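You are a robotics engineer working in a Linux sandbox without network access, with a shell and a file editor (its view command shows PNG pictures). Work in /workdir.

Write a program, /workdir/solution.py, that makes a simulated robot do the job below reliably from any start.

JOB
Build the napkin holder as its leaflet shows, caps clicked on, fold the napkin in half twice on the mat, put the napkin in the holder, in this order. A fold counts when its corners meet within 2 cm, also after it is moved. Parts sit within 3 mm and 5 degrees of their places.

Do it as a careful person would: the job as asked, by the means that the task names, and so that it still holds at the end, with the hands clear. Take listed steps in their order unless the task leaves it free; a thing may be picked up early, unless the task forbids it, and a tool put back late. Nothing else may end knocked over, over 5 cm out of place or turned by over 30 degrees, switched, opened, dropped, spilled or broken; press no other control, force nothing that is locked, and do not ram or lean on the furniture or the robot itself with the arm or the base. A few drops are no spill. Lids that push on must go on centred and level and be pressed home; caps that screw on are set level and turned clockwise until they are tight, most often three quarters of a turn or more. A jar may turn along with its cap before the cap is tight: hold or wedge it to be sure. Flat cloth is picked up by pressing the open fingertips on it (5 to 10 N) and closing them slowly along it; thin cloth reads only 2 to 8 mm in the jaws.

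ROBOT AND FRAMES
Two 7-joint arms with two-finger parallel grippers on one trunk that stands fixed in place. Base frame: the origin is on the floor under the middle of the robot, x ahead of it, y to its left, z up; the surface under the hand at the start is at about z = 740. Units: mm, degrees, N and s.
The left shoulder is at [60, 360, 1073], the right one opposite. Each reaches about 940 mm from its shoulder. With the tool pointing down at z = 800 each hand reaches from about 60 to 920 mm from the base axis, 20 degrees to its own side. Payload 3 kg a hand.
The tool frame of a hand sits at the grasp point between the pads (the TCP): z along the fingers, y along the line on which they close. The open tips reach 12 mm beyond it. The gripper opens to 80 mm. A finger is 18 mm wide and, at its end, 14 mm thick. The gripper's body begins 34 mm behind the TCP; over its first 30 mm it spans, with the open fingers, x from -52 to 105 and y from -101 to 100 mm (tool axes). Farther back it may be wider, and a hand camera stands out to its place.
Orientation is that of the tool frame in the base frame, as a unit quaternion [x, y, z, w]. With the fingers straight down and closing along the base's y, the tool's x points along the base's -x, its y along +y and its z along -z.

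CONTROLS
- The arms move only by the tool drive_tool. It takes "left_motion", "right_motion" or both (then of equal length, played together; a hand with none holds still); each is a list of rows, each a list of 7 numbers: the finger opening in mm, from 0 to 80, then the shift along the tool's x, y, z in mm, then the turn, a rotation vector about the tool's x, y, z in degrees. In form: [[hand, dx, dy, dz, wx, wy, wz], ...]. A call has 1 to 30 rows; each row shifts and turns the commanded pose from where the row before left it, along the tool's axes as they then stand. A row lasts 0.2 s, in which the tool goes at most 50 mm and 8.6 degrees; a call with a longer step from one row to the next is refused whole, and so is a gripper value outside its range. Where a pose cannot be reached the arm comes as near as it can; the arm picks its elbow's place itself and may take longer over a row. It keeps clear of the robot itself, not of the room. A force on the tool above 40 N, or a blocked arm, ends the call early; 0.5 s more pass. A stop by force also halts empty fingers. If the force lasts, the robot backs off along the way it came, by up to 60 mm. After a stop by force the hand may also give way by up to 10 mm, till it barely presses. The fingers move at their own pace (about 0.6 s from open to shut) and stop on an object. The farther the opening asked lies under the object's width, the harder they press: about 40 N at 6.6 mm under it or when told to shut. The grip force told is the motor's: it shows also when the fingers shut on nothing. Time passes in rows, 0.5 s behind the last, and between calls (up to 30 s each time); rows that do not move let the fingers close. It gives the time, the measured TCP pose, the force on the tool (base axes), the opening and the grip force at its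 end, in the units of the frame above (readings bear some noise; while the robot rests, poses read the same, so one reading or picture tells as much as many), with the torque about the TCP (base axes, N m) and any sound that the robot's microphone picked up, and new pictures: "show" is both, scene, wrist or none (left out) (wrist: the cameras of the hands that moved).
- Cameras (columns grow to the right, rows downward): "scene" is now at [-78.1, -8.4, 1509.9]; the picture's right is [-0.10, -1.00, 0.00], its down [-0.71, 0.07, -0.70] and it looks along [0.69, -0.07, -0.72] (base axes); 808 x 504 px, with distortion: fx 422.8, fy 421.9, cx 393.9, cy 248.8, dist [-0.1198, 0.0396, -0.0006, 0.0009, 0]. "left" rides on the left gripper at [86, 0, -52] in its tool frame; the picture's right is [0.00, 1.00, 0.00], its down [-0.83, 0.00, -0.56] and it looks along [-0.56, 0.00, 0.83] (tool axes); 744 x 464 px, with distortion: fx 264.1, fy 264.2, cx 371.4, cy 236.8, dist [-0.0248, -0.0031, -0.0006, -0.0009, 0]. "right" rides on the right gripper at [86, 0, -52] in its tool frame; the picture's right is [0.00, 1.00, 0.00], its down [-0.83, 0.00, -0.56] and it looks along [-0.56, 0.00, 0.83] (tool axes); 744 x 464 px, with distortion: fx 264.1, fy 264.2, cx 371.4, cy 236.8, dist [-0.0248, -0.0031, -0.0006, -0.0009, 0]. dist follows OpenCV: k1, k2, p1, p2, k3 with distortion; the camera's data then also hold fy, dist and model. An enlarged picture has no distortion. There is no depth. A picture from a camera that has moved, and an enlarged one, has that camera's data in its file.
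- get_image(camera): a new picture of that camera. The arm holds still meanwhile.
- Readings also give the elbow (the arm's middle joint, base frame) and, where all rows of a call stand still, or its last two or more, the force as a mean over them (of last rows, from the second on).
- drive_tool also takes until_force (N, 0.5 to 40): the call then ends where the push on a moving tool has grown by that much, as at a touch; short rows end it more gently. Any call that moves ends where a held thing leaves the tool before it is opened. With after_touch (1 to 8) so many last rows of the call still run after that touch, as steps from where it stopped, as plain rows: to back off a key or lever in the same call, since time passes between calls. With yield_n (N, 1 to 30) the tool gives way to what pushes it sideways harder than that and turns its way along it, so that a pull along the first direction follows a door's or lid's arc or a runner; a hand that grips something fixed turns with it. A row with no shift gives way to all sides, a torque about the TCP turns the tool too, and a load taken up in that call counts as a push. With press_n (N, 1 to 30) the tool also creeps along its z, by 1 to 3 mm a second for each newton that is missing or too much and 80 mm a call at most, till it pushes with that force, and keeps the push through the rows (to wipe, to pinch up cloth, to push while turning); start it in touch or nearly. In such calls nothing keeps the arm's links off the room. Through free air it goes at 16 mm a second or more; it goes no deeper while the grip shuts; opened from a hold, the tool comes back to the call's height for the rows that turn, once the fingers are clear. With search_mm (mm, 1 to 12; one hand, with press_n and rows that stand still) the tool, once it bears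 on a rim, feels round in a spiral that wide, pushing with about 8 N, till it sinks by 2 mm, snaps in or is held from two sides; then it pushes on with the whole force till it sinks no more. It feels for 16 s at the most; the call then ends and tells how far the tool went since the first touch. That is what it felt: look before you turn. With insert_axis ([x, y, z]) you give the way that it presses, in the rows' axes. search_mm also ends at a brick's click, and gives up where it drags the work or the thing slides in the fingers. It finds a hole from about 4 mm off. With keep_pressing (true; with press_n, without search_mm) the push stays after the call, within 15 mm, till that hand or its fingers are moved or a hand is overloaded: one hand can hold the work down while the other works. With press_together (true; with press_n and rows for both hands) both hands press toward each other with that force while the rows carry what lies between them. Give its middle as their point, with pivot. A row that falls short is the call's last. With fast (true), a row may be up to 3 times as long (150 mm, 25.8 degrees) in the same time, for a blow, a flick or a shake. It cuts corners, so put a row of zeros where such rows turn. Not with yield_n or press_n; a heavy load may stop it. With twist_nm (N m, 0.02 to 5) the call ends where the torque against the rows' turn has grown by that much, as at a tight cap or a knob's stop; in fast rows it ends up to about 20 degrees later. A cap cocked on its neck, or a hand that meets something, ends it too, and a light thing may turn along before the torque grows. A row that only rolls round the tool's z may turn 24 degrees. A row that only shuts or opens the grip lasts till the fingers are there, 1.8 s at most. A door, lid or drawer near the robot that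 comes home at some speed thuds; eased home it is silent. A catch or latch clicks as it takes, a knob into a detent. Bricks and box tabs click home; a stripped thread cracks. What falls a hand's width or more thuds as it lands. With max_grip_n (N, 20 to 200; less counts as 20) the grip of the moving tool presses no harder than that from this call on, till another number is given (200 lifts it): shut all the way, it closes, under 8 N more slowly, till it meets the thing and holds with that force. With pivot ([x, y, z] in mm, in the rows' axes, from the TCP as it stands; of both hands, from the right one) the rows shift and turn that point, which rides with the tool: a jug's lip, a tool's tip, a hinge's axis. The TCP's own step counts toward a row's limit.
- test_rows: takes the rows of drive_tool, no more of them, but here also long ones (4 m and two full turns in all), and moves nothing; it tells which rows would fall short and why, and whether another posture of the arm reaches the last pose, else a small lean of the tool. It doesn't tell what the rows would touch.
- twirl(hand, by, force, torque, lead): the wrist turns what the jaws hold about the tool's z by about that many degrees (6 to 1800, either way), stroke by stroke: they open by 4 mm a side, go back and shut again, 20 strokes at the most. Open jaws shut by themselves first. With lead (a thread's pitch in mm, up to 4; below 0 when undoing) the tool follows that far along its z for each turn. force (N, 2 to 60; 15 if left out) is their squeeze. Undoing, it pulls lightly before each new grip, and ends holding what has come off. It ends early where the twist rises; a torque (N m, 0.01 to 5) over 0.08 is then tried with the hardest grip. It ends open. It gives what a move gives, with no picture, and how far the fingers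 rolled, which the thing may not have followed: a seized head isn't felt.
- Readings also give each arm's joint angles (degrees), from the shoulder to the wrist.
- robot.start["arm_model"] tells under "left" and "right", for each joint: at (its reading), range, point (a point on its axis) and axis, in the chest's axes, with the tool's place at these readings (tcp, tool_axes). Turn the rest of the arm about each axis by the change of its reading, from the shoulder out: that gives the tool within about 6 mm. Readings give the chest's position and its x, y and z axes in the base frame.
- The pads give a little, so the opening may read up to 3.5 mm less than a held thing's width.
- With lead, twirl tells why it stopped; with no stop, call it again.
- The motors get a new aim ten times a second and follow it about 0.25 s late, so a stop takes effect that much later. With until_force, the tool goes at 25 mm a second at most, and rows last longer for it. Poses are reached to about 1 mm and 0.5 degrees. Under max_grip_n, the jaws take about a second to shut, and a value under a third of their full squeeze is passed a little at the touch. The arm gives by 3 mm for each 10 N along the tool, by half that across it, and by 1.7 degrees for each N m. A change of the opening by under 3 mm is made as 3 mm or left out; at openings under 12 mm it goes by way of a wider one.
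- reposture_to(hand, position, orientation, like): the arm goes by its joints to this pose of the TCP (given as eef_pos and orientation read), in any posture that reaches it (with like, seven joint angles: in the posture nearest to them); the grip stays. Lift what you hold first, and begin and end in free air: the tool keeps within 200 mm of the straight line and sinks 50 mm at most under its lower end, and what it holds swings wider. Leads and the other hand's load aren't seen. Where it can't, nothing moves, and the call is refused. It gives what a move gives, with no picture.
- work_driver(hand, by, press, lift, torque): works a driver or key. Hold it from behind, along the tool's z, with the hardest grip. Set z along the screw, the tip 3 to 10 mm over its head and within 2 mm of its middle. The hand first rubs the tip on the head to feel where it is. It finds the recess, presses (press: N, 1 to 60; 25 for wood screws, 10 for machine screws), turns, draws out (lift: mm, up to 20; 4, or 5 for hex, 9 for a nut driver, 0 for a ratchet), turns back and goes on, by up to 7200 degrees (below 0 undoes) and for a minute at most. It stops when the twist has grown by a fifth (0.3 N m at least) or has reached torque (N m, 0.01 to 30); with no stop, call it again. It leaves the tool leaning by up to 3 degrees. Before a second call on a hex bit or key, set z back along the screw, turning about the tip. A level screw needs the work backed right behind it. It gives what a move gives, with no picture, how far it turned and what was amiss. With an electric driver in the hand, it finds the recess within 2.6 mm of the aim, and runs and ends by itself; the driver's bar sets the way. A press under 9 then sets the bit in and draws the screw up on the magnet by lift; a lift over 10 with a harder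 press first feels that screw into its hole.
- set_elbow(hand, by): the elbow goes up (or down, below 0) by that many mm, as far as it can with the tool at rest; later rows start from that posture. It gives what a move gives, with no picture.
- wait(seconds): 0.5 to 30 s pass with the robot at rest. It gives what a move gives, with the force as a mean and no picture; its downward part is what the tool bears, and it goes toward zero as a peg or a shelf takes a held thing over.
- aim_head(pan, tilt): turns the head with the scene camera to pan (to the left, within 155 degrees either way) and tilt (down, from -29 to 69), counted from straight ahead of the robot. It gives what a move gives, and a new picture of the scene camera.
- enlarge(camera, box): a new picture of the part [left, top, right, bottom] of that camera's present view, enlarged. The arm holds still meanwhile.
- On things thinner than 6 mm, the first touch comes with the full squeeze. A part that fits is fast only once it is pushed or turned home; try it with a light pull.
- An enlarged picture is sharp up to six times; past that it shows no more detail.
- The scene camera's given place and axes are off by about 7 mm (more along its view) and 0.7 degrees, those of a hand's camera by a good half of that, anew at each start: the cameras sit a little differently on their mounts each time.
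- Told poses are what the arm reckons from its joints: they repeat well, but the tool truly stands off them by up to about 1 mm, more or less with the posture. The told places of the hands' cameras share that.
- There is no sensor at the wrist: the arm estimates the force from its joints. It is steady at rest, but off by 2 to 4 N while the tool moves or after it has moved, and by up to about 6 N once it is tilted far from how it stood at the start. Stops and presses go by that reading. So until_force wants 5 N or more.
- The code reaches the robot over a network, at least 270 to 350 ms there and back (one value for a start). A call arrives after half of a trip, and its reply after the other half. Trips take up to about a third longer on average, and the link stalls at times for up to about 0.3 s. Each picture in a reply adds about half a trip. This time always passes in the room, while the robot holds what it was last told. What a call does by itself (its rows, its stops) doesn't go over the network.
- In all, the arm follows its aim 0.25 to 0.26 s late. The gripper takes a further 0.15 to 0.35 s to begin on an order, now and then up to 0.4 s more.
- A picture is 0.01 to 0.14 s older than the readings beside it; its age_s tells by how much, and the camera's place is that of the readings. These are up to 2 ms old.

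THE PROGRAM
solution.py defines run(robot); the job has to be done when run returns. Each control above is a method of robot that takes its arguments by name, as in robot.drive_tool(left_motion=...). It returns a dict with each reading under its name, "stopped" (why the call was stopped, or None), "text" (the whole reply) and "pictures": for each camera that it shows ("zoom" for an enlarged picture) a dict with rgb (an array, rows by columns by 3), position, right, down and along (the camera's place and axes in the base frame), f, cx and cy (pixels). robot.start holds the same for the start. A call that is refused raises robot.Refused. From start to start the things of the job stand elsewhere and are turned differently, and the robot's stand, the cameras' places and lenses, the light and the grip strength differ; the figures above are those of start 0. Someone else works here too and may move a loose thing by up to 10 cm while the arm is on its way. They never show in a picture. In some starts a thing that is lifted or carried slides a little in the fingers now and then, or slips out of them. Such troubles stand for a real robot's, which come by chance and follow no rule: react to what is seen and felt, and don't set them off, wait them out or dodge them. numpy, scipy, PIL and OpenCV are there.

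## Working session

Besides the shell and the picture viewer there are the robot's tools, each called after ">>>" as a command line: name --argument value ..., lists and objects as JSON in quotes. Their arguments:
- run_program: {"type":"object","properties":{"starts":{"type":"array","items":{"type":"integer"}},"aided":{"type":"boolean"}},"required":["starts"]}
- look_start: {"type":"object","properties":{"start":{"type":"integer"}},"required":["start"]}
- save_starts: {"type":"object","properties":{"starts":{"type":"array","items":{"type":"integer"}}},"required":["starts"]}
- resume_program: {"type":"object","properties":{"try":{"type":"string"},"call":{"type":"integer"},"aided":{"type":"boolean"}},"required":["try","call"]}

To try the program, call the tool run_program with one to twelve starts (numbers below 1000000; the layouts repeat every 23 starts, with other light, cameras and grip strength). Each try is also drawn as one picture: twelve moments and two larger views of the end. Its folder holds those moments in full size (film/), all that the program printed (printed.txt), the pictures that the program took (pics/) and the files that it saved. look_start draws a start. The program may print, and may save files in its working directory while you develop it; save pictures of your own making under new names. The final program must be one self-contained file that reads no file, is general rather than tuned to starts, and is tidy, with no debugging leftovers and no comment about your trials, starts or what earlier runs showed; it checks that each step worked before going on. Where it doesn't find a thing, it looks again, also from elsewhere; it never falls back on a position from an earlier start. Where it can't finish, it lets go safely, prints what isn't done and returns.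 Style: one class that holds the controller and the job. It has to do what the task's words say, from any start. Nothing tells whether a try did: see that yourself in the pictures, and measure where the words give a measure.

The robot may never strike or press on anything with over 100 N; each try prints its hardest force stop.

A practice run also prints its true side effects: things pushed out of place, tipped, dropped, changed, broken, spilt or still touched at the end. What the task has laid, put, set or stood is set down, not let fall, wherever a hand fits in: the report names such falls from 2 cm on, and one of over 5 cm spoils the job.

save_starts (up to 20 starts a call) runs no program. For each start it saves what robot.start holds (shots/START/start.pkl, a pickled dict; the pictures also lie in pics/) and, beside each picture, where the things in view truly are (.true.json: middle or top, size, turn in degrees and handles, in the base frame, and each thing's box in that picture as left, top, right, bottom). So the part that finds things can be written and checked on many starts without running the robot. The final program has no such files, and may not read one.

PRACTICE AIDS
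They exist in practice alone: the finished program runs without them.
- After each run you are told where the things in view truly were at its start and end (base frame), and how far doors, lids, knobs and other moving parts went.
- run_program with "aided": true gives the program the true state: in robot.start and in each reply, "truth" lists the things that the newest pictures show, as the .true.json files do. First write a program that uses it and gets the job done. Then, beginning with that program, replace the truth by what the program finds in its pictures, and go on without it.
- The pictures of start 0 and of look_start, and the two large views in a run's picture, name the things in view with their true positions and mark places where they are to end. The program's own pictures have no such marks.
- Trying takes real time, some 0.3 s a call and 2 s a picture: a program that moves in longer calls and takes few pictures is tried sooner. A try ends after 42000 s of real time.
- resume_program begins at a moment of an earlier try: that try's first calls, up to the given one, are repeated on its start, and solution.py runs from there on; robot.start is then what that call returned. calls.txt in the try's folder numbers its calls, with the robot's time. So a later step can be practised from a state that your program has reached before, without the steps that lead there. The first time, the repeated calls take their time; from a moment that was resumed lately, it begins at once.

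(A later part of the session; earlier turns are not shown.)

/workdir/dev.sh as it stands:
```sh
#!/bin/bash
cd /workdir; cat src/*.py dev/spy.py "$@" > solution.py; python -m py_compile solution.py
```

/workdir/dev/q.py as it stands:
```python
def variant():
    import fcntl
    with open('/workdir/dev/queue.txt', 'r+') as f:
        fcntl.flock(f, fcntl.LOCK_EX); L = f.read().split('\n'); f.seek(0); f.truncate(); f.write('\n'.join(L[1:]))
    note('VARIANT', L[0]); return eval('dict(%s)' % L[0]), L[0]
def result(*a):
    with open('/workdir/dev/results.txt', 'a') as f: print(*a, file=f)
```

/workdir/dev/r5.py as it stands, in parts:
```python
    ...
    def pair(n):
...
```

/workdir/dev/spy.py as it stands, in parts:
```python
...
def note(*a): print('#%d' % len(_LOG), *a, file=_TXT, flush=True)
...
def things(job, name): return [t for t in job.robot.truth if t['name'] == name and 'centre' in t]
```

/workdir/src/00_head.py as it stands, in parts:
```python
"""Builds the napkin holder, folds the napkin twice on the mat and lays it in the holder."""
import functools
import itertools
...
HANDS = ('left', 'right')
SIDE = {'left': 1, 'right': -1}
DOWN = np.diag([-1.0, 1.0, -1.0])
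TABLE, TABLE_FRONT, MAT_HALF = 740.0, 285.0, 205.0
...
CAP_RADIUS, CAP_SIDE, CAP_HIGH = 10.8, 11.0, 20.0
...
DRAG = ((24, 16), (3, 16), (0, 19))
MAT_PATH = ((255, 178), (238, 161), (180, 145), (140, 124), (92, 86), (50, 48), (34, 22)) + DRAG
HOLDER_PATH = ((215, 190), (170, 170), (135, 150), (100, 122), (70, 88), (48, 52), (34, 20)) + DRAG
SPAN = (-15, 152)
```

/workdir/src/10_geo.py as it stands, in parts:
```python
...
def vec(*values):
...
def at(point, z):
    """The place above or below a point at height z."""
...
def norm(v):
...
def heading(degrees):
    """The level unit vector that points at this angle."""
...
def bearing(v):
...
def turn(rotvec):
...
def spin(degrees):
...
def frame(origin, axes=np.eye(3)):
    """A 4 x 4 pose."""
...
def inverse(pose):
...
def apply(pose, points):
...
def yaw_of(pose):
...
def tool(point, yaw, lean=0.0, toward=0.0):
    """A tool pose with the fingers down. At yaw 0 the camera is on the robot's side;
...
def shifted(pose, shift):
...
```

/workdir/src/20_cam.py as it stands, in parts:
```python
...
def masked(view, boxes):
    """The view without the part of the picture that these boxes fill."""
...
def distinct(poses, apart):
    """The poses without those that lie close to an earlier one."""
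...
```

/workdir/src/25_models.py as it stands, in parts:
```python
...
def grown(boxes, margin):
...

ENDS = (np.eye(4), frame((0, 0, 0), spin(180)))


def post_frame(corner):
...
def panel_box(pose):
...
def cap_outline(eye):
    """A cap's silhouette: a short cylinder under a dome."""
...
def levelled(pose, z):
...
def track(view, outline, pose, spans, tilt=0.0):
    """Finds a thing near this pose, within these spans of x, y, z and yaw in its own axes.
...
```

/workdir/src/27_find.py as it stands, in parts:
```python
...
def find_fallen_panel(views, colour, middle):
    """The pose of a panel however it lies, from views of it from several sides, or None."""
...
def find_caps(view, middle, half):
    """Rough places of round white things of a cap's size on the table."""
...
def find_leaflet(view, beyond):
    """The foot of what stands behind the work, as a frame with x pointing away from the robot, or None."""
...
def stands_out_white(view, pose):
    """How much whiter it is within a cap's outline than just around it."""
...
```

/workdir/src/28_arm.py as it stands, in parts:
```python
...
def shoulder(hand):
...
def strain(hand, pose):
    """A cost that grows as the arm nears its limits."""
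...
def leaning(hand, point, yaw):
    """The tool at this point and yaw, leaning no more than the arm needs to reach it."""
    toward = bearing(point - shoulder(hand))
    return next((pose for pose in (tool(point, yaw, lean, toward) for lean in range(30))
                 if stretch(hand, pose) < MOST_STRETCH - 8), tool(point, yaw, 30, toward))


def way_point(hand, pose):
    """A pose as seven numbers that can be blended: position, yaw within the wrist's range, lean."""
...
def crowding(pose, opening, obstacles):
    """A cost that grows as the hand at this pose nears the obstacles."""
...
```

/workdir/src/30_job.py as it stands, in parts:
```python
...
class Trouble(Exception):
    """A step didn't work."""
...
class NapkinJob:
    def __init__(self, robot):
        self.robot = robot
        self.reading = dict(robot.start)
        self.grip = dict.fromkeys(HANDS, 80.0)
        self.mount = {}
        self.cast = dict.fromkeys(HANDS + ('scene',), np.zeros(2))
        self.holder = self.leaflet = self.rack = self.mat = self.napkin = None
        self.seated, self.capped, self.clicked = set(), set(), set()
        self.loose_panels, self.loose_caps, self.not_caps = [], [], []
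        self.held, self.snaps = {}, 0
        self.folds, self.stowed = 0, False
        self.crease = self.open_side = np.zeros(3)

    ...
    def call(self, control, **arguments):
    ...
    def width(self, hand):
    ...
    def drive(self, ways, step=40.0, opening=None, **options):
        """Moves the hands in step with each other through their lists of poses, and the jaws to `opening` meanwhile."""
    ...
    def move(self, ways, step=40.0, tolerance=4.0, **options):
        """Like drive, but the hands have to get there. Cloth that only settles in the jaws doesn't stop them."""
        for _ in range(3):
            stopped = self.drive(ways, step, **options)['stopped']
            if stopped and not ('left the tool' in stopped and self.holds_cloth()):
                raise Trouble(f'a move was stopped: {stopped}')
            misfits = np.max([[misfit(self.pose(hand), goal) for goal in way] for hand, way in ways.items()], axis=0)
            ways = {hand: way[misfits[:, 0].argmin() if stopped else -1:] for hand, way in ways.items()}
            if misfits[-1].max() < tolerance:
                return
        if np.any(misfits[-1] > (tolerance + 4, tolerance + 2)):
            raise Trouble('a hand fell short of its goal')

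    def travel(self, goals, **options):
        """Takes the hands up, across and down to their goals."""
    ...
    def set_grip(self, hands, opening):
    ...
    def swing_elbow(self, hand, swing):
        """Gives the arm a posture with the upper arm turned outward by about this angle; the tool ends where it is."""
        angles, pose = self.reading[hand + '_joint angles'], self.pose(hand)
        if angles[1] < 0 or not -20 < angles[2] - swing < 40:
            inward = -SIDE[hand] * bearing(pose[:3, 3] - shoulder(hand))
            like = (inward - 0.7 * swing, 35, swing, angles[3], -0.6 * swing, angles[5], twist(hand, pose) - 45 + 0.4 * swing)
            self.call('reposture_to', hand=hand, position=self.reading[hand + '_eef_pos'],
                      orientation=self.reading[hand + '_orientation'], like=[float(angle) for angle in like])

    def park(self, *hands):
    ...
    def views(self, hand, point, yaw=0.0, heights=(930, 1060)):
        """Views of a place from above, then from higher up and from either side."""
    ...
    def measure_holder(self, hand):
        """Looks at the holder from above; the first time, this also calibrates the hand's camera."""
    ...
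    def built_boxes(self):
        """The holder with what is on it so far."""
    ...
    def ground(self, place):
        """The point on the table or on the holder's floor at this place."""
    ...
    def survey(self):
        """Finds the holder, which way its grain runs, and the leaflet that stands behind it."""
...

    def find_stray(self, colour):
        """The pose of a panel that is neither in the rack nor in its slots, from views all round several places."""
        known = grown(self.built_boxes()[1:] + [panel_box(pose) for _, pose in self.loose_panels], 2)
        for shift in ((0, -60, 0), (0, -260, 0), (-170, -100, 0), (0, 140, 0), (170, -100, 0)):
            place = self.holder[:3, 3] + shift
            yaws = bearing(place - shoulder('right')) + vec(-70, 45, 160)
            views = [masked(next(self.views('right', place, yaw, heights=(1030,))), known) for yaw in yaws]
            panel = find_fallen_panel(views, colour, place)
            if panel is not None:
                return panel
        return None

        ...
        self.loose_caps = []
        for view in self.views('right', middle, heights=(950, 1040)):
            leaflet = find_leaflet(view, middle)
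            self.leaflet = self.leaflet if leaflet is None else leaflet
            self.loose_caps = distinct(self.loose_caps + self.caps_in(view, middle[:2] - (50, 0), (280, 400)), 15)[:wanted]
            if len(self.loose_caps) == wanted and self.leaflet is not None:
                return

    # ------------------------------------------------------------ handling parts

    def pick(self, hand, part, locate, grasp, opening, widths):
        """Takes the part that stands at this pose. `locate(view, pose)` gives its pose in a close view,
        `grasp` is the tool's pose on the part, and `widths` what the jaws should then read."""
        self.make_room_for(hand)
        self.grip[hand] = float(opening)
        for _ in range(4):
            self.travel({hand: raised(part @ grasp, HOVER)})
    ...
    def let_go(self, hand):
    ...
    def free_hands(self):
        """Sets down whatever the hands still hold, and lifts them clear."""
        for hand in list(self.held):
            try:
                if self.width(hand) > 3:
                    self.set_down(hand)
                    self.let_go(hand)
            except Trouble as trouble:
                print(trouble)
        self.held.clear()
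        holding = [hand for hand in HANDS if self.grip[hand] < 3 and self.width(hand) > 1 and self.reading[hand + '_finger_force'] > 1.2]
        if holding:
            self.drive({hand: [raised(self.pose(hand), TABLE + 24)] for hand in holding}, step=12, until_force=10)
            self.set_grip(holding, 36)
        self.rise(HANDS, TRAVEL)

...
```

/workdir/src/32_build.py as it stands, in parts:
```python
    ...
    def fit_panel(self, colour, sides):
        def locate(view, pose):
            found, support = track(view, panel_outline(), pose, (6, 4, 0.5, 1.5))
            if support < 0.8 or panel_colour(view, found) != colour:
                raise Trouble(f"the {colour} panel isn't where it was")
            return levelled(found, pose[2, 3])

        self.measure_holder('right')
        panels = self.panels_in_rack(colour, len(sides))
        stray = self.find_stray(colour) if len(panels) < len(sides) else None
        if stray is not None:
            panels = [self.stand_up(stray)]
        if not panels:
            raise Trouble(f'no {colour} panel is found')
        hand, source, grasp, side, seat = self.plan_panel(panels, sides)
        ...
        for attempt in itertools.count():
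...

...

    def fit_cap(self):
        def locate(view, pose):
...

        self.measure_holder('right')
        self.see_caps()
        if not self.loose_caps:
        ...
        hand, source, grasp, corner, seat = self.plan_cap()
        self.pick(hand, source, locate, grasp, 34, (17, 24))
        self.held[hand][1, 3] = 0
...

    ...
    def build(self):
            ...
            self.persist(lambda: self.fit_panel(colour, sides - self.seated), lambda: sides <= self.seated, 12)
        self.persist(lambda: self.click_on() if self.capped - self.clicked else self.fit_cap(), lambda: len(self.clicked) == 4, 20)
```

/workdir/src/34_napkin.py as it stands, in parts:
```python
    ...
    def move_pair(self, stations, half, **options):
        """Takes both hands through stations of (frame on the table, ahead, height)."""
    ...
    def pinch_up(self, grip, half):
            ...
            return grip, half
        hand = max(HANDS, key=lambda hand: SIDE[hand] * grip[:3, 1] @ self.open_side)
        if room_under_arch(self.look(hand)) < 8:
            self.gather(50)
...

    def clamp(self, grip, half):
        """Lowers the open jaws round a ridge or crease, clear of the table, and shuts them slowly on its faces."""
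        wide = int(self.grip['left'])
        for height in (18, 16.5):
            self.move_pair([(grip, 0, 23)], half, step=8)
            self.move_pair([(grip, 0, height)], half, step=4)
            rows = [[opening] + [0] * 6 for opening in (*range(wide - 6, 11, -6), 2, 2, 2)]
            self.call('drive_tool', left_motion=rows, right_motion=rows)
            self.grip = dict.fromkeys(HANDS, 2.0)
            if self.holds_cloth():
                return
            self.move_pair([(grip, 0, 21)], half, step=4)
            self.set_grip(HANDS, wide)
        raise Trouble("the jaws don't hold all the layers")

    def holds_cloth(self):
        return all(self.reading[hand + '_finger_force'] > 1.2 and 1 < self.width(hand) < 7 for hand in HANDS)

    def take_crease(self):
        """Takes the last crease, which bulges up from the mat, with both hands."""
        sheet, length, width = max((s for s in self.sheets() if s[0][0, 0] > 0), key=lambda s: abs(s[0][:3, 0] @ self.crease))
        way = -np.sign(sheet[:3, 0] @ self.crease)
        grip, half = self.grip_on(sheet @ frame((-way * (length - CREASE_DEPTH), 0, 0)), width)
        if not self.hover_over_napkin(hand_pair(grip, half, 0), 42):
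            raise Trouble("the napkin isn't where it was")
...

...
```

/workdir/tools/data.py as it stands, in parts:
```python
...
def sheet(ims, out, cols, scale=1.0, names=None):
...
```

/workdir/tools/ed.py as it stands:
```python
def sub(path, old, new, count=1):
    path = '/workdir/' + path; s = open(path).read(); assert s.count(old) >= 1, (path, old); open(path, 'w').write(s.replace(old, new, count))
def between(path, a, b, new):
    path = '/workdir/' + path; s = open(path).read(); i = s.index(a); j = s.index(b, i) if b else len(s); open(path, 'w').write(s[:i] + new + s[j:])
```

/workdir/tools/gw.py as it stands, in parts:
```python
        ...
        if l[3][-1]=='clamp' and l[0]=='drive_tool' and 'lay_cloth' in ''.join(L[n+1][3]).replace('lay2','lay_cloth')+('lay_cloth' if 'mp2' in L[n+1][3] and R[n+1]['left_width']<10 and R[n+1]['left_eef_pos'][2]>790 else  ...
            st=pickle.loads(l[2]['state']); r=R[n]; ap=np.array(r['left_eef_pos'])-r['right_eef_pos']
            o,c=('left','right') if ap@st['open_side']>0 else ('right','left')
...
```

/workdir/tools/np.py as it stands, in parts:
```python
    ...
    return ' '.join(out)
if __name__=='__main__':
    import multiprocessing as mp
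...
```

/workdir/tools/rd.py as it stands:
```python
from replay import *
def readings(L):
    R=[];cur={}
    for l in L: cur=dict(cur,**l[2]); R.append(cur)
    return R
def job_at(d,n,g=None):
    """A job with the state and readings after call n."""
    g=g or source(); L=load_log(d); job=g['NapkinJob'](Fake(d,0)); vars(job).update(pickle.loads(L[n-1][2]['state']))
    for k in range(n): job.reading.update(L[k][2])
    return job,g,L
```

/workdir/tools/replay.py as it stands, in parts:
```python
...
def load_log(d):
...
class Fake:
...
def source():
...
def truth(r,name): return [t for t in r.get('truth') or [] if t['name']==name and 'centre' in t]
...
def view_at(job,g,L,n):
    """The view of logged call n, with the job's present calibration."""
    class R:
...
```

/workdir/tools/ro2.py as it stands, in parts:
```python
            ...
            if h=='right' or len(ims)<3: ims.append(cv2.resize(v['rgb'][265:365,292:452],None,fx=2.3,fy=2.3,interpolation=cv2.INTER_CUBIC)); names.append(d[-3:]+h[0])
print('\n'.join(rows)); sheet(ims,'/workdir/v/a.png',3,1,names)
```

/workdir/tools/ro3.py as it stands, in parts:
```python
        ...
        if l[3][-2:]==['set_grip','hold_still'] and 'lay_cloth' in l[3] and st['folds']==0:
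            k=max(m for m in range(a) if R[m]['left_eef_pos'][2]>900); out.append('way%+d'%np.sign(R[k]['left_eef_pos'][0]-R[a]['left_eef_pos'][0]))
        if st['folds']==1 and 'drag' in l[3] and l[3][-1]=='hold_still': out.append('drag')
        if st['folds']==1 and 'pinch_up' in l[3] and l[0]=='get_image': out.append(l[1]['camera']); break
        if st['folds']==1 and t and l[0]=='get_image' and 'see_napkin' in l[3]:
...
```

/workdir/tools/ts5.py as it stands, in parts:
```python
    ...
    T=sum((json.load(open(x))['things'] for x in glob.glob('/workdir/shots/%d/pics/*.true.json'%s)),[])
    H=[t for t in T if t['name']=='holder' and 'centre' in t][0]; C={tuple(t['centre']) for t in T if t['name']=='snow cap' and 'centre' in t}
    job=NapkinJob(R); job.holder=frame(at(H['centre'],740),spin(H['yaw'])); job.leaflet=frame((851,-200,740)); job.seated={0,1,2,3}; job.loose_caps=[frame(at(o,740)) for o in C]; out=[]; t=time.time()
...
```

```bash
cd /workdir/tools; python - <<'E'
from ed import *
sub('src/30_job.py',"""            self.call('reposture_to', hand=hand, position=self.reading[hand + '_eef_pos'],
                      orientation=self.reading[hand + '_orientation'], like=[float(angle) for angle in like])
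""","""            with contextlib.suppress(self.robot.Refused):
                self.call('reposture_to', hand=hand, position=self.reading[hand + '_eef_pos'],
                          orientation=self.reading[hand + '_orientation'], like=[float(angle) for angle in like])
""")
sub('src/00_head.py','import functools','import contextlib\nimport functools')
sub('src/30_job.py',"""Cloth that only settles in the jaws doesn't stop them.""","""Cloth that settles in the jaws doesn't stop them.""")
sub('src/30_job.py',"if stopped and not ('left the tool' in stopped and self.holds_cloth()):","if stopped and (self.held or 'left the tool' not in stopped):")
between('src/00_head.py','HOLDER_PATH =','SPAN =','HOLDER_PATH = ((215, 190), (185, 160), (165, 125), (145, 90), (125, 64), (90, 50), (55, 42), (34, 22)) + DRAG\n')
sub('src/28_arm.py','for lean in range(30))','for lean in range(45))'); sub('src/28_arm.py','tool(point, yaw, 30, toward))','tool(point, yaw, 45, toward))')
between('src/34_napkin.py','    def clamp(','    def take_crease','''    def clamp(self, grip, half):
        """Lowers the open jaws round a ridge or crease, clear of the table, shuts them slowly on its faces and
        lifts it a little. On the open side they have to read four layers, and keep them."""
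        wide, hand = int(self.grip['left']), self.hand_on_open_side(grip)
        for height in (18, 16.5, 18):
            self.move_pair([(grip, 0, 23)], half, step=8)
            self.move_pair([(grip, 0, height)], half, step=4)
            rows = [[opening] + [0] * 6 for opening in (*range(wide - 6, 11, -6), 2, 2, 2)]
            self.call('drive_tool', left_motion=rows, right_motion=rows)
            self.grip, taken = dict.fromkeys(HANDS, 2.0), self.width(hand)
            self.move_pair([(grip, 0, 36)], half, step=8)
            if all(map(self.holds_cloth, HANDS)) and max(3.1, taken - 0.9) < self.width(hand) < 7:
                return
            self.move_pair([(grip, 0, 21)], half, step=4)
            self.set_grip(HANDS, wide)
        raise Trouble("the jaws don't hold all the layers")

    def holds_cloth(self, hand):
        return self.grip[hand] < 3 and self.width(hand) > 1 and self.reading[hand + '_finger_force'] > 1.2

    def hand_on_open_side(self, grip):
        return max(HANDS, key=lambda hand: SIDE[hand] * grip[:3, 1] @ self.open_side)

''')
sub('src/34_napkin.py',"hand = max(HANDS, key=lambda hand: SIDE[hand] * grip[:3, 1] @ self.open_side)\n        if room","hand = self.hand_on_open_side(grip)\n        if room")
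sub('src/30_job.py',"holding = [hand for hand in HANDS if self.grip[hand] < 3 and self.width(hand) > 1 and self.reading[hand + '_finger_force'] > 1.2]","holding = list(filter(self.holds_cloth, HANDS))")
E
python np.py 0 2 8 12 1 17; sed -n '/^def cap_outline/,/^def [a-z_]*(/p' ../src/25_models.py; sed -n '/^def find_caps/,/^def find_leaflet/p' ../src/27_find.py | head -60; grep -n "^def " ../src/25_models.py ../src/27_find.py | cut -d: -f3 | tr '\n' ' '
```

```text
 0 m110 h559,-224 d0 F1[w-1 y-20 L0/0 o0] d-50 F2[w-1 y0 L0/0 o-11 l] S[w1 y0 z16 L15/0]
 2 m160 h652,-169 F1[w-1 y-20 L0/0 o-3] d-59 F2[w-1 y0 L0/0 o-11 l] S[w1 y-3 z16 L34/0]
 8 m160 h596,-195 d0 F1[w-1 y-20 L0/0 o-10] d-49 F2[w-1 y-10 L0/0 o-7 l] S[w1 y0 z16 L19/0]
12 m60 h615,-285 d0 F1[w-1 y-20 L0/0 o0] d-39 F2[w-1 y0 L0/0 o-11 l] S[w-1 y-4 z32 L0/24]
 1 m360 h623,6 d-10 F1[w-1 y0 L0/8 o-1] d-59 F2[w1 y-10 L39/0 o2 l] S[w1 y5 z16 L1/0]
17 m210 h563,-137 d0 F1[w-1 y-20 L0/0 o-10] d-49 F2[w-1 y-10 L0/0 o-7 l] S[w1 y-13 z16 L10/0]
def cap_outline(eye):
    """A cap's silhouette: a short cylinder under a dome."""
    rings = [(CAP_RADIUS, z) for z in np.linspace(0, CAP_SIDE, 5)[:-1]]
    rings += [(CAP_RADIUS * c, CAP_SIDE + (CAP_HIGH - CAP_SIDE) * s) for c, s, _ in map(heading, range(0, 91, 6))]
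    circle = np.array([heading(a) for a in range(0, 360, 6)])
    points = np.concatenate([circle * radius + (0, 0, z) for radius, z in rings])
    axes = Rotation.align_vectors([unit(vec(0, 0, 10) - eye)], [(0, 0, 1)])[0].as_matrix()
    local = (points - eye) @ axes
    hull = points[cv2.convexHull(np.float32(local[:, :2] / local[:, 2:] * 1000), returnPoints=False)[:, 0]]
    hull = np.vstack([hull, hull[:1]])
    along = np.r_[0, np.cumsum(norm(np.diff(hull, axis=0)))]
    even = np.stack([np.interp(np.linspace(0, along[-1], 61)[:-1], along, hull[:, k]) for k in range(3)], -1)
    return even, unit(np.roll(even, -1, 0) - np.roll(even, 1, 0))


# ---------------------------------------------------------------- fitting shapes to pictures

def edge_profiles(view, outline, pose, reach):
def find_caps(view, middle, half):
    """Rough places of round white things of a cap's size on the table."""
    step = 1.5
    places, tint, seen = plan(view, TABLE + CAP_HIGH / 2, middle, half, step)
    white = has_colour(tint, 'white', 'check') & seen
    cells = np.arange(-16, 17) * step
    radius = np.hypot(cells[:, None], cells[None])
    core, ring = np.float32(radius < 9), np.float32((radius > 16) & (radius < 22))
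    score = smooth(white, core / core.sum()) - smooth(white | ~seen, ring / ring.sum())
    score = cv2.GaussianBlur(score, (0, 0), 1.5)
    return [places[index] for index in peaks(score, 0.4, 18 / step)]


def find_leaflet(view, beyond):
def finger_boxes(opening) def hand_boxes(opening) def grown(boxes, margin) def post_frame(corner) def slot_frame(side) def prism_edges(pose, corners, bottom, top) def rectangle(x, y) def panel_box(pose) def cap_box(pose) def cap_frame(corner) def holder_boxes() def edge_outline(edges, solids, covers=()) def holder_outline(sides=(), corners=()) def panel_outline(whole=False) def pad_outline(opening) def cap_outline(eye) def edge_profiles(view, outline, pose, reach) def normal_shifts(view, place, params, points, normals) def sweep(view, outline, place, params, spans) def fit(sightings, params, prior, spread) def upright(params) def levelled(pose, z) def track(view, outline, pose, spans, tilt=0.0) def calibrate(view, holder, outline) def bar_kernel(length, width, yaw, step, offset=(0, 0), radius=None) def smooth(image, kernel) def find_square(places, within, around, side, yaws, least) def find_holder(view) def find_mat(view) def napkin_plan(view, middle, half) def sides_of(corners) def find_napkin(view, middle, half) def napkin_lies_at(view, corners) def cloth_at(view, place, xs, ys) def edge_offset(view, place, reach) def room_under_arch(view) def grain_runs_along_x(view, holder) def find_panels(view, colour, middle, half) def coloured_volumes(views, colour, middle) def find_fallen_panel(views, colour, middle) def scarf_is_low(views, middle) def find_caps(view, middle, half) def find_leaflet(view, beyond) def panel_colour(view, pose) def stands_out_white(view, pose) 
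```

```bash
cd /workdir/tools; python - <<'E'
from rd import *
g=source(); ims=[]; names=[]
for s,n0 in (('120',153),('135',118)):
    d='../runs/192_start'+s; L=load_log(d); R=readings(L); print(s,[x for x in L[n0-1][3]],R[n0-1]['right_eef_pos'],R[n0-1]['left_eef_pos'],R[n0-1].get('heard')); best=[]
    for n in range(n0,len(L)):
        for t in truth(L[n-1][2],'snow cap'):
            if t['tilt']>20 and L[n-1][0]=='get_image' and L[n-1][1]['camera']!='scene':
                c=list(L[n-1][2]['cams'].values())[0]; best.append((np.linalg.norm(np.subtract(c['position'],t['centre'])),n,t))
    best.sort(key=lambda b:b[0]); print({k:v for k,v in best[0][2].items()})
    for dist,n,t in (best[0],best[len(best)//2],best[-1]):
        job,_,_=job_at(d,n,g); v=view_at(job,g,L,n); u=g['project'](v,np.array(t['centre'],float)).round().astype(int); im=np.pad(v['rgb'],((40,40),(40,40),(0,0)))[u[1]+5:u[1]+75,u[0]+5:u[0]+75]
        ims.append(cv2.resize(im,(280,280),interpolation=cv2.INTER_CUBIC)); names.append('%s d%d'%(s,dist))
sheet(ims,'/workdir/v/a.png',3,1,names)
E
```

```text
120 ['pick', 'rise', 'move', 'drive'] [812.7, -126.0, 849.7] [481.2, 699.8, 1019.6] snap
{'name': 'snow cap', 'centre': [800.0, -131.0, 751.0], 'size': [22.0, 22.0, 20.0], 'yaw': -33.0, 'tilt': 90, 'foot_top_z': [737.0, 764.0]}
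135 ['line_up', 'travel', 'move', 'drive'] [480.3, -116.8, 904.0] [478.9, 700.2, 1016.7] thudTraceback (most recent call last):
  File "<stdin>", line 9, in <module>
IndexError: list index out of range
```

View /workdir/v/a.png

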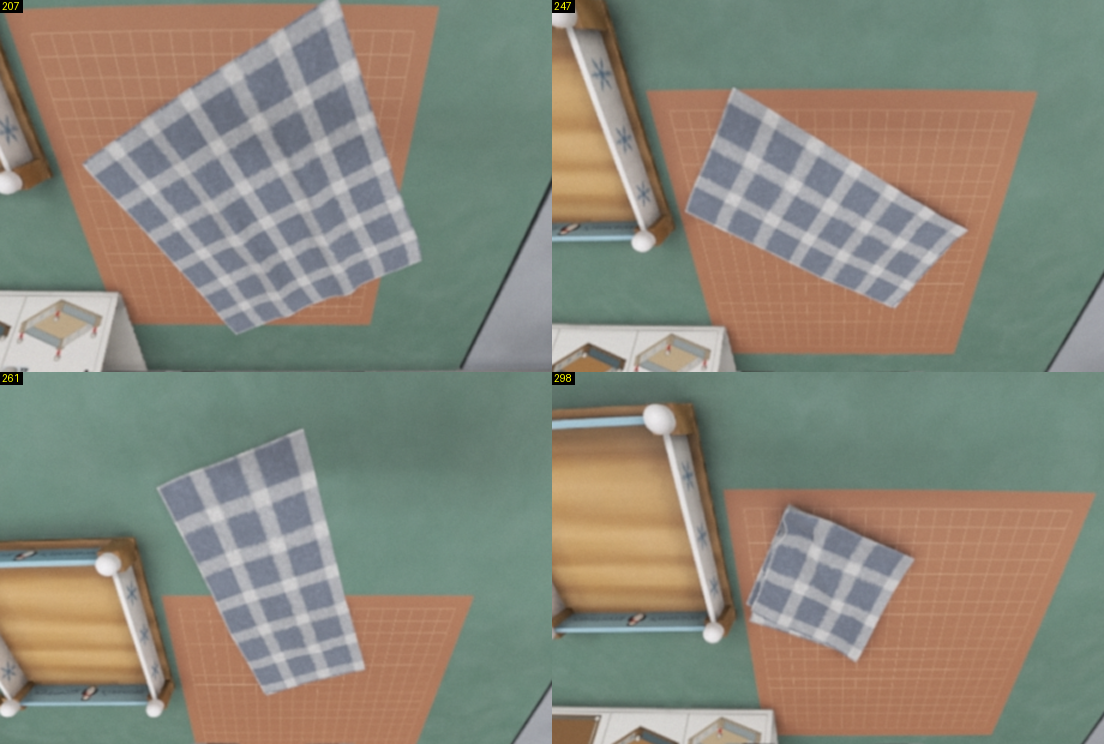

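```bash
cd /workdir/tools; python - <<'E'
from rd import *
g=source(); ims=[]; names=[]
for s,n0,p in (('120',153,(800,-131)),('135',118,(504,-83))):
    d='../runs/192_start'+s; L=load_log(d); R=readings(L); best=[]
    for n in range(n0,len(L)):
        for t in truth(L[n-1][2],'snow cap'):
            if np.linalg.norm(np.subtract(t['centre'][:2],p))<15 and L[n-1][0]=='get_image' and L[n-1][1]['camera']!='scene':
                c=list(L[n-1][2]['cams'].values())[0]; best.append((np.linalg.norm(np.subtract(c['position'],t['centre'])),n,t))
    best.sort(key=lambda b:b[0]); print(best[0][2])
    for dist,n,t in (best[0],best[len(best)//2],best[-1]):
        job,_,_=job_at(d,n,g); v=view_at(job,g,L,n); u=g['project'](v,np.array(t['centre'],float)).round().astype(int); k=int(70*130/dist); im=np.pad(v['rgb'],((99,99),(99,99),(0,0)))[u[1]+99-k:u[1]+99+k,u[0]+99-k:u[0]+99+k]
        ims.append(cv2.resize(im,(280,280),interpolation=cv2.INTER_CUBIC)); names.append('%s d%d #%d'%(s,dist,n))
sheet(ims,'/workdir/v/a.png',3,1,names)
E
grep -E "TROUBLE|set_on_peg|click_on" ../runs/192_start135/spy.txt | grep -E "TROUBLE" | head -4; sed -n '/^def edge_profiles/,/^def calibrate/p' ../src/25_models.py; sed -n '/^def stands_out_white/,$p' ../src/27_find.py
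```

```text
{'name': 'snow cap', 'centre': [800.0, -131.0, 751.0], 'size': [22.0, 22.0, 20.0], 'yaw': -33.0, 'tilt': 90, 'foot_top_z': [737.0, 764.0]}
{'name': 'snow cap', 'centre': [503.0, -83.0, 758.0], 'size': [22.0, 22.0, 20.0], 'yaw': 136.0, 'tilt': 0, 'foot_top_z': [748.0, 768.0]}
#118    TROUBLE a move was stopped: stopped in row 8 (right hand): the held thing left the tool; the commanded pose is now the measured one
#208    TROUBLE the cap isn't where it was
#219    TROUBLE no cap can be brought to a post
#227    TROUBLE the cap isn't where it was
def edge_profiles(view, outline, pose, reach):
    """Along the normals of a shape's visible outline: how sharply the colour changes within `reach` pixels.
    `pose` is the shape's place in the camera's frame."""
    points, directions = outline(inverse(pose)[:3, 3])
    pixels = project(view, apply(pose, points), np.eye(4))
    tangents = project(view, apply(pose, points + 0.5 * directions), np.eye(4)) - pixels
    usable = inside(view, pixels, 4) & (norm(tangents) > 0.05) & (norm(tangents) < 10)
    usable[usable] = view['covered'][tuple(np.round(pixels[usable, ::-1]).astype(int).T)] < 0.5
    points, pixels, tangents = points[usable], pixels[usable], unit(tangents[usable])
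    normals = tangents[:, ::-1] * (1, -1)
    offsets = np.arange(-reach, reach + 0.1, 0.5)
    if not len(points):
        return points, pixels, normals, offsets, np.zeros((0, len(offsets)))
    lines = pixels[:, None] + normals[:, None] * np.r_[-reach - 0.5, offsets, reach + 0.5][:, None]
    colours = sum(sample(view['smooth'], lines + tangents[:, None] * k) for k in (-1, 0, 1)) / 3
    return points, pixels, normals, offsets, norm(colours[:, 2:] - colours[:, :-2])


def normal_shifts(view, place, params, points, normals):
    """How far each point moves along its normal, in pixels, per unit of each parameter."""
    here = project(view, apply(place(view, params), points), np.eye(4))
    return np.stack([((project(view, apply(place(view, params + step), points), np.eye(4)) - here) * normals).sum(1) / 0.01
                     for step in np.eye(len(params)) * 0.01], -1)


def sweep(view, outline, place, params, spans):
    """The best of a grid of parameters within the spans, by the edges that the outline then lies on."""
    points, _, normals, offsets, edges = edge_profiles(view, outline, place(view, params), 40)
    if len(points) < 10:
        return params
    edges = ndimage.maximum_filter1d(np.tanh(edges / 15), 3, axis=1)
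    shifts = normal_shifts(view, place, params, points, normals)
    counts = np.clip(np.ceil(spans * np.percentile(np.abs(shifts), 80, axis=0) / 2), 0, 8).astype(int)
    grid = np.array(list(itertools.product(*(np.linspace(-s, s, 2 * n + 1) * (n > 0) for s, n in zip(spans, counts)))))
    index = np.clip(np.round((grid @ shifts.T - offsets[0]) * 2), 0, len(offsets) - 1).astype(int)
    return params + grid[edges[np.arange(len(points)), index].sum(1).argmax()]


def fit(sightings, params, prior, spread):
    """Moves outlines onto the edges in pictures. A sighting is (view, outline, place), where place(view, params)
    gives the outline's pose in the camera's frame; the parameters are expected within `spread` of `prior`.
    Returns the parameters and, for the worst sighting, the share of its outline that lies on an edge."""
    params, spread = np.array(params, float), np.array(spread, float)
    for width in (3, 2.5, 2, 1.5, 1.2, 1, 1, 1):
        rows, targets, support = [np.diag(1 / spread)], [(prior - params) / spread], []
        for view, outline, place in sightings:
            points, _, normals, offsets, edges = edge_profiles(view, outline, place(view, params), np.ceil(2 * width) + 1)
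            if len(points) < 10:
                return params, 0.0
            crest = np.zeros_like(edges)
            crest[:, 1:-1] = edges[:, 1:-1] * (edges[:, 1:-1] >= np.maximum(edges[:, :-2], edges[:, 2:]))
            best = np.clip((np.sqrt(crest) * np.exp(-(offsets / width) ** 2 / 4)).argmax(1), 1, len(offsets) - 2)
            before, top, after = (edges[np.arange(len(best)), best + k] for k in (-1, 0, 1))
            offset = offsets[best] + np.clip(0.25 * (after - before) / (2 * top - before - after + 1e-6), -0.5, 0.5)
            weight = np.clip((top - 4) / 10, 0, 1) / (1 + (2 * offset / width) ** 2)
            rows.append(normal_shifts(view, place, params, points, normals) * weight[:, None])
            targets.append(offset * weight)
            support.append(np.mean((top > 5) & (np.abs(offset) < 1.2)))
        params = params + np.linalg.lstsq(np.vstack(rows), np.concatenate(targets), rcond=None)[0]
    return params, min(support)


def upright(params):
    """The pose of a thing that stands level: x, y, z and yaw."""
    return frame(params[:3], spin(params[3]))


def levelled(pose, z):
    return frame(at(pose[:3, 3], z), spin(yaw_of(pose)))


def track(view, outline, pose, spans, tilt=0.0):
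    """Finds a thing near this pose, within these spans of x, y, z and yaw in its own axes.
    Returns its pose and the share of its outline that the picture bears out."""
    def place(view, step):
        return inverse(view['camera']) @ nudged(pose, step)
    spans = vec(*spans[:3], 0, 0, spans[3])
    step = sweep(view, outline, place, np.zeros(6), spans)
    step = sweep(view, outline, place, step, spans / 3)
    spread = spans / 2 + (0, 0, 0, tilt, tilt, 0) + 1e-3
    step, support = fit([(view, outline, place)], step, step * (1, 1, 0, 0, 0, 1), spread)
    return nudged(pose, step), support


def calibrate(view, holder, outline):
def stands_out_white(view, pose):
    """How much whiter it is within a cap's outline than just around it."""
    rim = project(view, apply(pose, cap_outline(apply(inverse(pose), view['camera'][:3, 3]))[0]))
    rings = rim.mean(0) + (rim - rim.mean(0)) * vec(0.3, 0.7, 1.3, 1.5)[:, None, None]
    white = has_colour(sample(view['tint'], rings), 'white', 'check')
    return white[:2].mean() - white[2:].mean() if inside(view, rim).all() else 0.0Traceback (most recent call last):
  File "<stdin>", line 12, in <module>
cv2.error: OpenCV(4.12.0) /io/opencv/modules/imgproc/src/resize.cpp:4208: error: (-215:Assertion failed) !ssize.empty() in function 'resize'
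```

View /workdir/v/a.png

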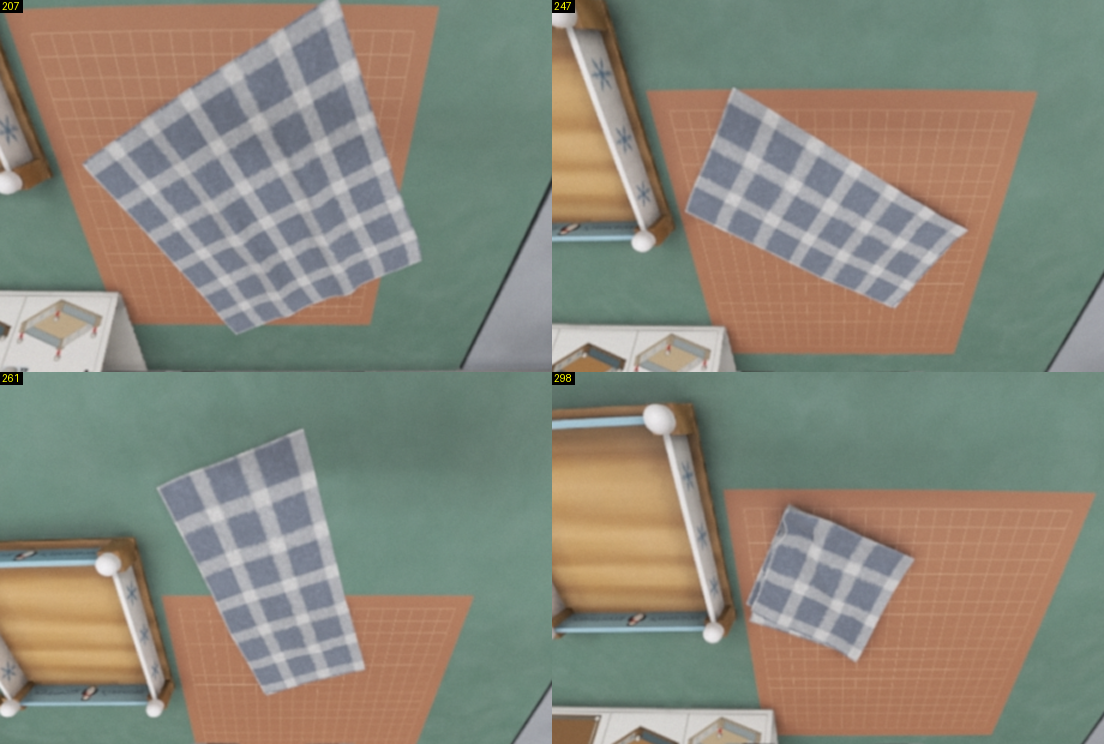

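```bash
cd /workdir/tools; rm ../v/a.png; python - <<'E'
from rd import *
g=source(); ims=[]; names=[]
for s,n0,p in (('120',153,(800,-131)),('135',118,(504,-83))):
    d='../runs/192_start'+s; L=load_log(d); R=readings(L); best=[]
    for n in range(n0,min(len(L),230)):
        for t in truth(L[n-1][2],'snow cap'):
            if np.linalg.norm(np.subtract(t['centre'][:2],p))<15 and L[n-1][0]=='get_image' and L[n-1][1]['camera']!='scene':
                c=list(L[n-1][2]['cams'].values())[0]; best.append((np.linalg.norm(np.subtract(c['position'],t['centre'])),n,t))
    best.sort(key=lambda b:b[0]); print([(int(b[0]),b[1]) for b in best][::3])
    for dist,n,t in (best[0],best[len(best)//2],best[-1]):
        job,_,_=job_at(d,n,g); v=view_at(job,g,L,n); u=g['project'](v,np.array(t['centre'],float)); k=int(70*130/dist); im=cv2.getRectSubPix(v['rgb'],(2*k,2*k),tuple(map(float,u)))
        ims.append(cv2.resize(im,(280,280),interpolation=cv2.INTER_CUBIC)); names.append('%s d%d #%d'%(s,dist,n))
sheet(ims,'/workdir/v/a.png',3,1,names)
print(job.holder[:3,3],job.not_caps,[c[:3,3] for c in job.loose_caps])
E
```

```text
[(148, 203), (185, 177), (278, 169), (287, 191), (287, 158), (349, 223), (349, 206), (379, 210), (380, 167), (409, 212)]
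[(170, 190), (190, 188), (222, 124), (233, 174), (234, 211), (264, 159), (268, 176), (269, 223), (345, 219), (345, 178), (355, 227), (388, 180)]
[578.43 -18.63 740.  ] [] [array([ 797.8 , -159.99,  740.  ])]
```

View /workdir/v/a.png

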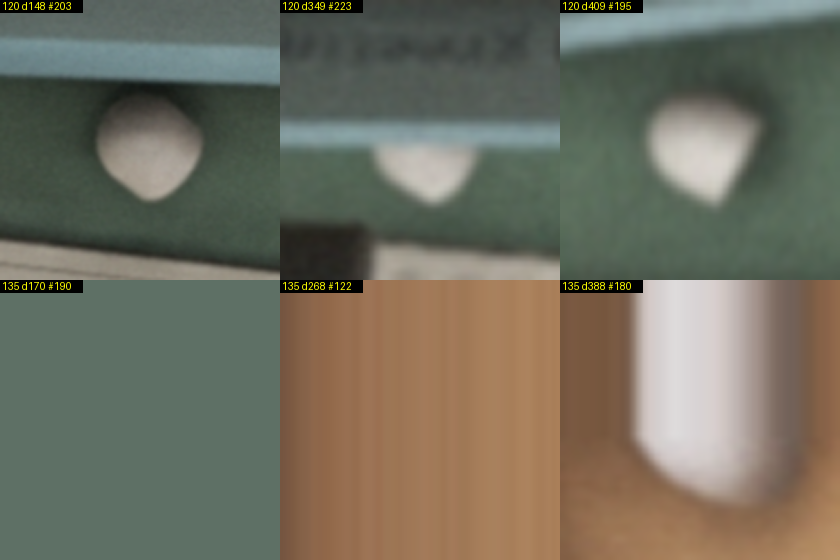

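```bash
cd /workdir/tools; python - <<'E'
from ed import *
sub('src/25_models.py','''

# ---------------------------------------------------------------- fitting shapes''','''

def lying_cap_outline(eye):
    """The silhouette of a cap on its side, in a frame on the ground with x toward the dome."""
    points, directions = cap_outline(apply(inverse(ON_ITS_SIDE), eye))
    return apply(ON_ITS_SIDE, points), directions @ ON_ITS_SIDE[:3, :3].T


# ---------------------------------------------------------------- fitting shapes''')
sub('src/25_models.py',"ENDS = (np.eye(4), frame((0, 0, 0), spin(180)))\n","ENDS = (np.eye(4), frame((0, 0, 0), spin(180)))\nON_ITS_SIDE = frame((-CAP_HIGH / 2, 0, CAP_RADIUS), turn((0, 90, 0)))\n")
E
cat > lc.py <<'E'
from rd import *
import time
g=source(); globals().update({k:v for k,v in g.items() if not k.startswith('__')})
def fits(job,view,rough):
    up=track(view,cap_outline,frame(job.ground(rough)),(6,6,0.3,0))
    ly=max((track(view,lying_cap_outline,frame(job.ground(rough),spin(yaw)),(6,6,0.3,15)) for yaw in range(0,360,30)),key=lambda p:p[1])
    return up,ly
if __name__=='__main__':
  for d in sys.argv[1:]:
    d='../runs/'+d; L=load_log(d); seen=set(); out=[]
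    for n,l in enumerate(L,1):
        if l[0]!='get_image' or l[1]['camera']=='scene' or not {'see_caps','pick'}&set(l[3]): continue
        T=[t for t in truth(l[2],'snow cap') if t['centre'][2]<770]
        if not T: continue
        cam=list(l[2]['cams'].values())[0]['position']; key=tuple(np.round(np.array(cam)/10))
        if key in seen: continue
        seen.add(key); job,_,_=job_at(d,n,g); view=masked(view_at(job,g,L,n),grown(job.built_boxes()[1:],1))
        for t in T:
            dist=norm(np.subtract(cam,t['centre']))
            if t['tilt']<20 and dist>170 and n%3: continue
            R_=find_caps(view,t['centre'][:2],20)
            if not R_: continue
            t0=time.time(); up,ly=fits(job,view,R_[0]); out.append((t['tilt']>20,int(dist),'d%d %.2f/%.2f%s'%(dist,up[1],ly[1],' y%d'%yaw_of(ly[0]) if t['tilt']>20 else '')))
    for k in (0,1): print(d[-3:],'lying' if k else 'up',' | '.join(o[2] for o in sorted(out) if o[0]==k))
  print(time.time()-t0)
E
python lc.py 192_start120 192_start135 192_start117
```

```text
120 up d141 1.00/0.75 | d145 0.97/0.75 | d150 0.93/0.70 | d161 1.00/0.82 | d166 0.80/0.77 | d168 0.93/0.82 | d295 0.90/0.77 | d357 0.43/0.87 | d382 1.00/0.98 | d407 0.83/0.73 | d418 0.78/0.82
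120 lying d148 0.57/1.00 y-126 | d278 0.81/0.95 y98 | d379 0.83/0.98 y-119 | d379 0.90/0.97 y-121 | d380 0.77/0.93 y-122 | d393 0.92/0.92 y-121 | d393 1.00/0.97 y-121 | d409 0.65/0.88 y-123
135 up d160 1.00/0.77 | d161 0.98/0.73 | d161 1.00/0.78 | d297 0.84/0.89 | d312 0.73/0.70 | d318 0.82/0.78 | d326 0.67/0.67 | d352 0.78/0.67 | d379 0.90/0.81 | d403 0.83/0.73 | d403 0.89/0.75 | d492 0.73/0.75
135 lying 
117 up d145 0.88/0.74 | d151 0.97/0.68 | d161 0.98/0.72 | d163 1.00/0.72 | d167 0.72/0.65 | d292 1.00/0.85 | d303 0.82/0.85 | d324 0.90/0.80 | d338 0.90/0.87 | d357 0.95/0.87 | d413 0.95/0.98
117 lying 
0.2965531349182129
```

```bash
cd /workdir/tools; python - <<'E'
from ed import *
between('src/30_job.py','    def find_stray(','    # ------------------------------------------------------------ handling parts','''    def search(self):
        """For each of several places near the holder: the place, and views of it from all round."""
        for shift in ((0, -60, 0), (0, -260, 0), (-170, -100, 0), (0, 140, 0), (170, -100, 0)):
            place = self.holder[:3, 3] + shift
            yaws = bearing(place - shoulder('right')) + vec(-70, 45, 160)
            yield place, [next(self.views('right', place, yaw, heights=(1030,))) for yaw in yaws]

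    def find_stray(self, colour):
        """The pose of a panel that is neither in the rack nor in its slots."""
        known = grown(self.built_boxes()[1:] + [panel_box(pose) for _, pose in self.loose_panels], 2)
        panels = (find_fallen_panel([masked(view, known) for view in views], colour, place) for place, views in self.search())
        return next((panel for panel in panels if panel is not None), None)

    def caps_in(self, view, middle, half, fallen=False):
        """The caps that stand on the table or on the holder's floor in this part of a view,
        and if asked those that lie on their side."""
        view = masked(view, grown(self.built_boxes()[1:], 1))
        guesses = [(cap_outline, np.eye(4), 0, 0)] + [(lying_cap_outline, ON_ITS_SIDE, yaw, 15) for yaw in range(0, 360 * fallen, 30)]
        found = []
        for rough in find_caps(view, middle, half):
            fits = []
            for outline, posture, yaw, span in guesses:
                pose, support = track(view, outline, frame(self.ground(rough), spin(yaw)), (6, 6, 0.3, span))
                fits.append((support - 0.05 * bool(span), levelled(pose, self.ground(pose[:3, 3])[2]) @ posture))
            support, pose = max(fits, key=lambda pair: pair[0])
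            if all(norm(rough[:2] - place[:2]) > 15 for place in self.not_caps):
                found.append((support + stands_out_white(view, pose), pose))
        return distinct([pose for score, pose in sorted(found, key=lambda pair: -pair[0]) if score > 1.62], 15)

    def see_caps(self):
        """Lists the loose caps, and notes where the leaflet stands."""
        middle, wanted = self.holder[:3, 3] + (130, 0, 0), 4 - len(self.capped)
        self.loose_caps = []
        for view in self.views('right', middle, heights=(950, 1040)):
            leaflet = find_leaflet(view, middle)
            self.leaflet = self.leaflet if leaflet is None else leaflet
            self.loose_caps = distinct(self.loose_caps + self.caps_in(view, middle[:2] - (50, 0), (280, 400)), 15)[:wanted]
            if len(self.loose_caps) == wanted and self.leaflet is not None:
                break
        if not self.loose_caps:
            caps = (cap for place, views in self.search() for view in views for cap in self.caps_in(view, place[:2], 240, fallen=True))
            self.loose_caps = [frame(self.ground(apply(cap, (0, 0, CAP_HIGH / 2)))) for cap in itertools.islice(caps, 1)]

''')
sub('src/30_job.py',"self.holder = self.leaflet = self.rack = self.mat = self.napkin = None","self.holder = self.leaflet = self.rack = self.fallen_cap = self.mat = self.napkin = None")
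between('src/32_build.py','    def fit_cap(self):','        self.measure_holder(\'right\')\n        self.see_caps()','''    def locate_cap(self, view, pose):
        """The cap's pose in a close view, which also tells whether it has fallen over."""
        middle = apply(pose, (0, 0, CAP_HIGH / 2))
        caps = self.caps_in(view, middle[:2], 30, fallen=True)
        if not caps:
            self.not_caps.append(middle)
            raise Trouble("the cap isn't where it was")
        cap = min(caps, key=lambda cap: norm(cap[:3, 3] - pose[:3, 3]))
        if cap[:3, 2] @ pose[:3, 2] < 0.9:
            self.fallen_cap = cap if cap[2, 2] < 0.5 else None
            raise Trouble("the cap isn't turned as it seemed to be")
        return cap if cap[2, 2] < 0.5 else frame(cap[:3, 3], pose[:3, :3])

    def stand_cap_up(self):
        """Takes the fallen cap with the fingers leaning toward its open end, leans them the other way and sets it down
        in front of the holder, where it tips onto its rim. They can lean farther where that lifts the camera."""
        cap, self.fallen_cap = self.fallen_cap, None
        lying, options = cap @ inverse(ON_ITS_SIDE), []
        self.loose_caps = [other for other in self.loose_caps if norm(other[:2, 3] - lying[:2, 3]) > 15]
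        obstacles = self.obstacles(above=lying[2, 3])
        for hand, (yaw, most, back) in itertools.product(HANDS, ((0, 44, 28), (180, 28, 44))):
            for lean in range(most, -30, -8):
                pose = lying @ tool((-4.5, 0, CAP_RADIUS), yaw, lean, 180) @ frame((0, 0, -3.5 - abs(lean) / 8))
                options.append((strain(hand, pose) + crowding(pose, 34, obstacles) + ((90 - lean - back) / 12) ** 2, hand, pose, yaw, back))
        cost, hand, pose, yaw, back = min(options, key=lambda option: option[0])
        if cost == np.inf:
            raise Trouble("the hands can't get at the fallen cap")
        self.pick(hand, cap, self.locate_cap, inverse(cap) @ pose, 34, (17, 24))
        place, obstacles = vec(max(self.holder[0, 3] - 215, TABLE_FRONT + 45), self.holder[1, 3], TABLE + 18), self.obstacles()
        goal = min((tool(place, yaw + toward, back, toward) for toward in range(0, 360, 20)),
                   key=lambda pose: strain(hand, pose) + crowding(pose, 36, obstacles))
        self.travel({hand: shifted(goal, (0, 0, 25))})
        self.drive({hand: [shifted(goal, (0, 0, -6))]}, step=3, until_force=8)
        self.let_go(hand)

    def fit_cap(self):
        if self.fallen_cap is not None:
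            return self.stand_cap_up()
''')
sub('src/32_build.py',"self.pick(hand, source, locate, grasp, 34, (17, 24))","self.pick(hand, source, self.locate_cap, grasp, 34, (17, 24))")
sub('src/32_build.py',"len(self.clicked) == 4, 20)","len(self.clicked) == 4, 24)")
E
cd ..; cat > dev/c1.py <<'E'
def main(job):
    import os
    s = int(os.getcwd().split('start')[-1]); rng = np.random.default_rng(s); out = [str(s)]
    def ti(self, *a): Exception.__init__(self, *a); note('   TROUBLE', *a); out.append('!%s#%d' % (a[0].replace('the ', '')[:16], len(_LOG)))
    Trouble.__init__ = ti
    def caps():
        job.call('get_image', camera='scene'); return ' '.join('%d,%d,%d/%d' % (*t['centre'], t['tilt']) for t in things(job, 'snow cap') if t['tilt'] > 5 or 752 < t['centre'][2] < 790 or t['centre'][0] < 680 and t['centre'][2] < 790)
    peg, up, drops = job.set_on_peg, job.stand_cap_up, []
    def peg2(hand, seat):
        if len(drops) > len(job.capped) or len(drops) == 3: return peg(hand, seat)
        drops.append(1); a = job.pose(hand); goal = job.holder @ seat @ inverse(job.held[hand]); t = rng.uniform(0, 1); p = way_point(hand, a) * (1 - t) + way_point(hand, goal) * t
        job.travel({hand: frame(at(p, rng.choice((840, 900))), turn(rng.uniform(20, 35) * heading(rng.uniform(0, 360))) @ spin(p[3]) @ DOWN)}, tolerance=30); job.set_grip([hand], job.width(hand) + 20); job.call('wait', seconds=2)
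        job.held.clear(); job.park(hand); out.append('\n   drop ' + caps()); raise Trouble('')
    def up2(): n = len(_LOG); up(); job.park(*HANDS); out.append('\n   stood@%d ' % n + caps())
    job.set_on_peg, job.stand_cap_up = peg2, up2
    try: job.survey(); job.build(); out.append('BUILT')
    except Trouble: pass
    finally: result(*out)
E
: > dev/results.txt; ./dev.sh dev/q.py dev/c1.py
```

```text
(no output)
```

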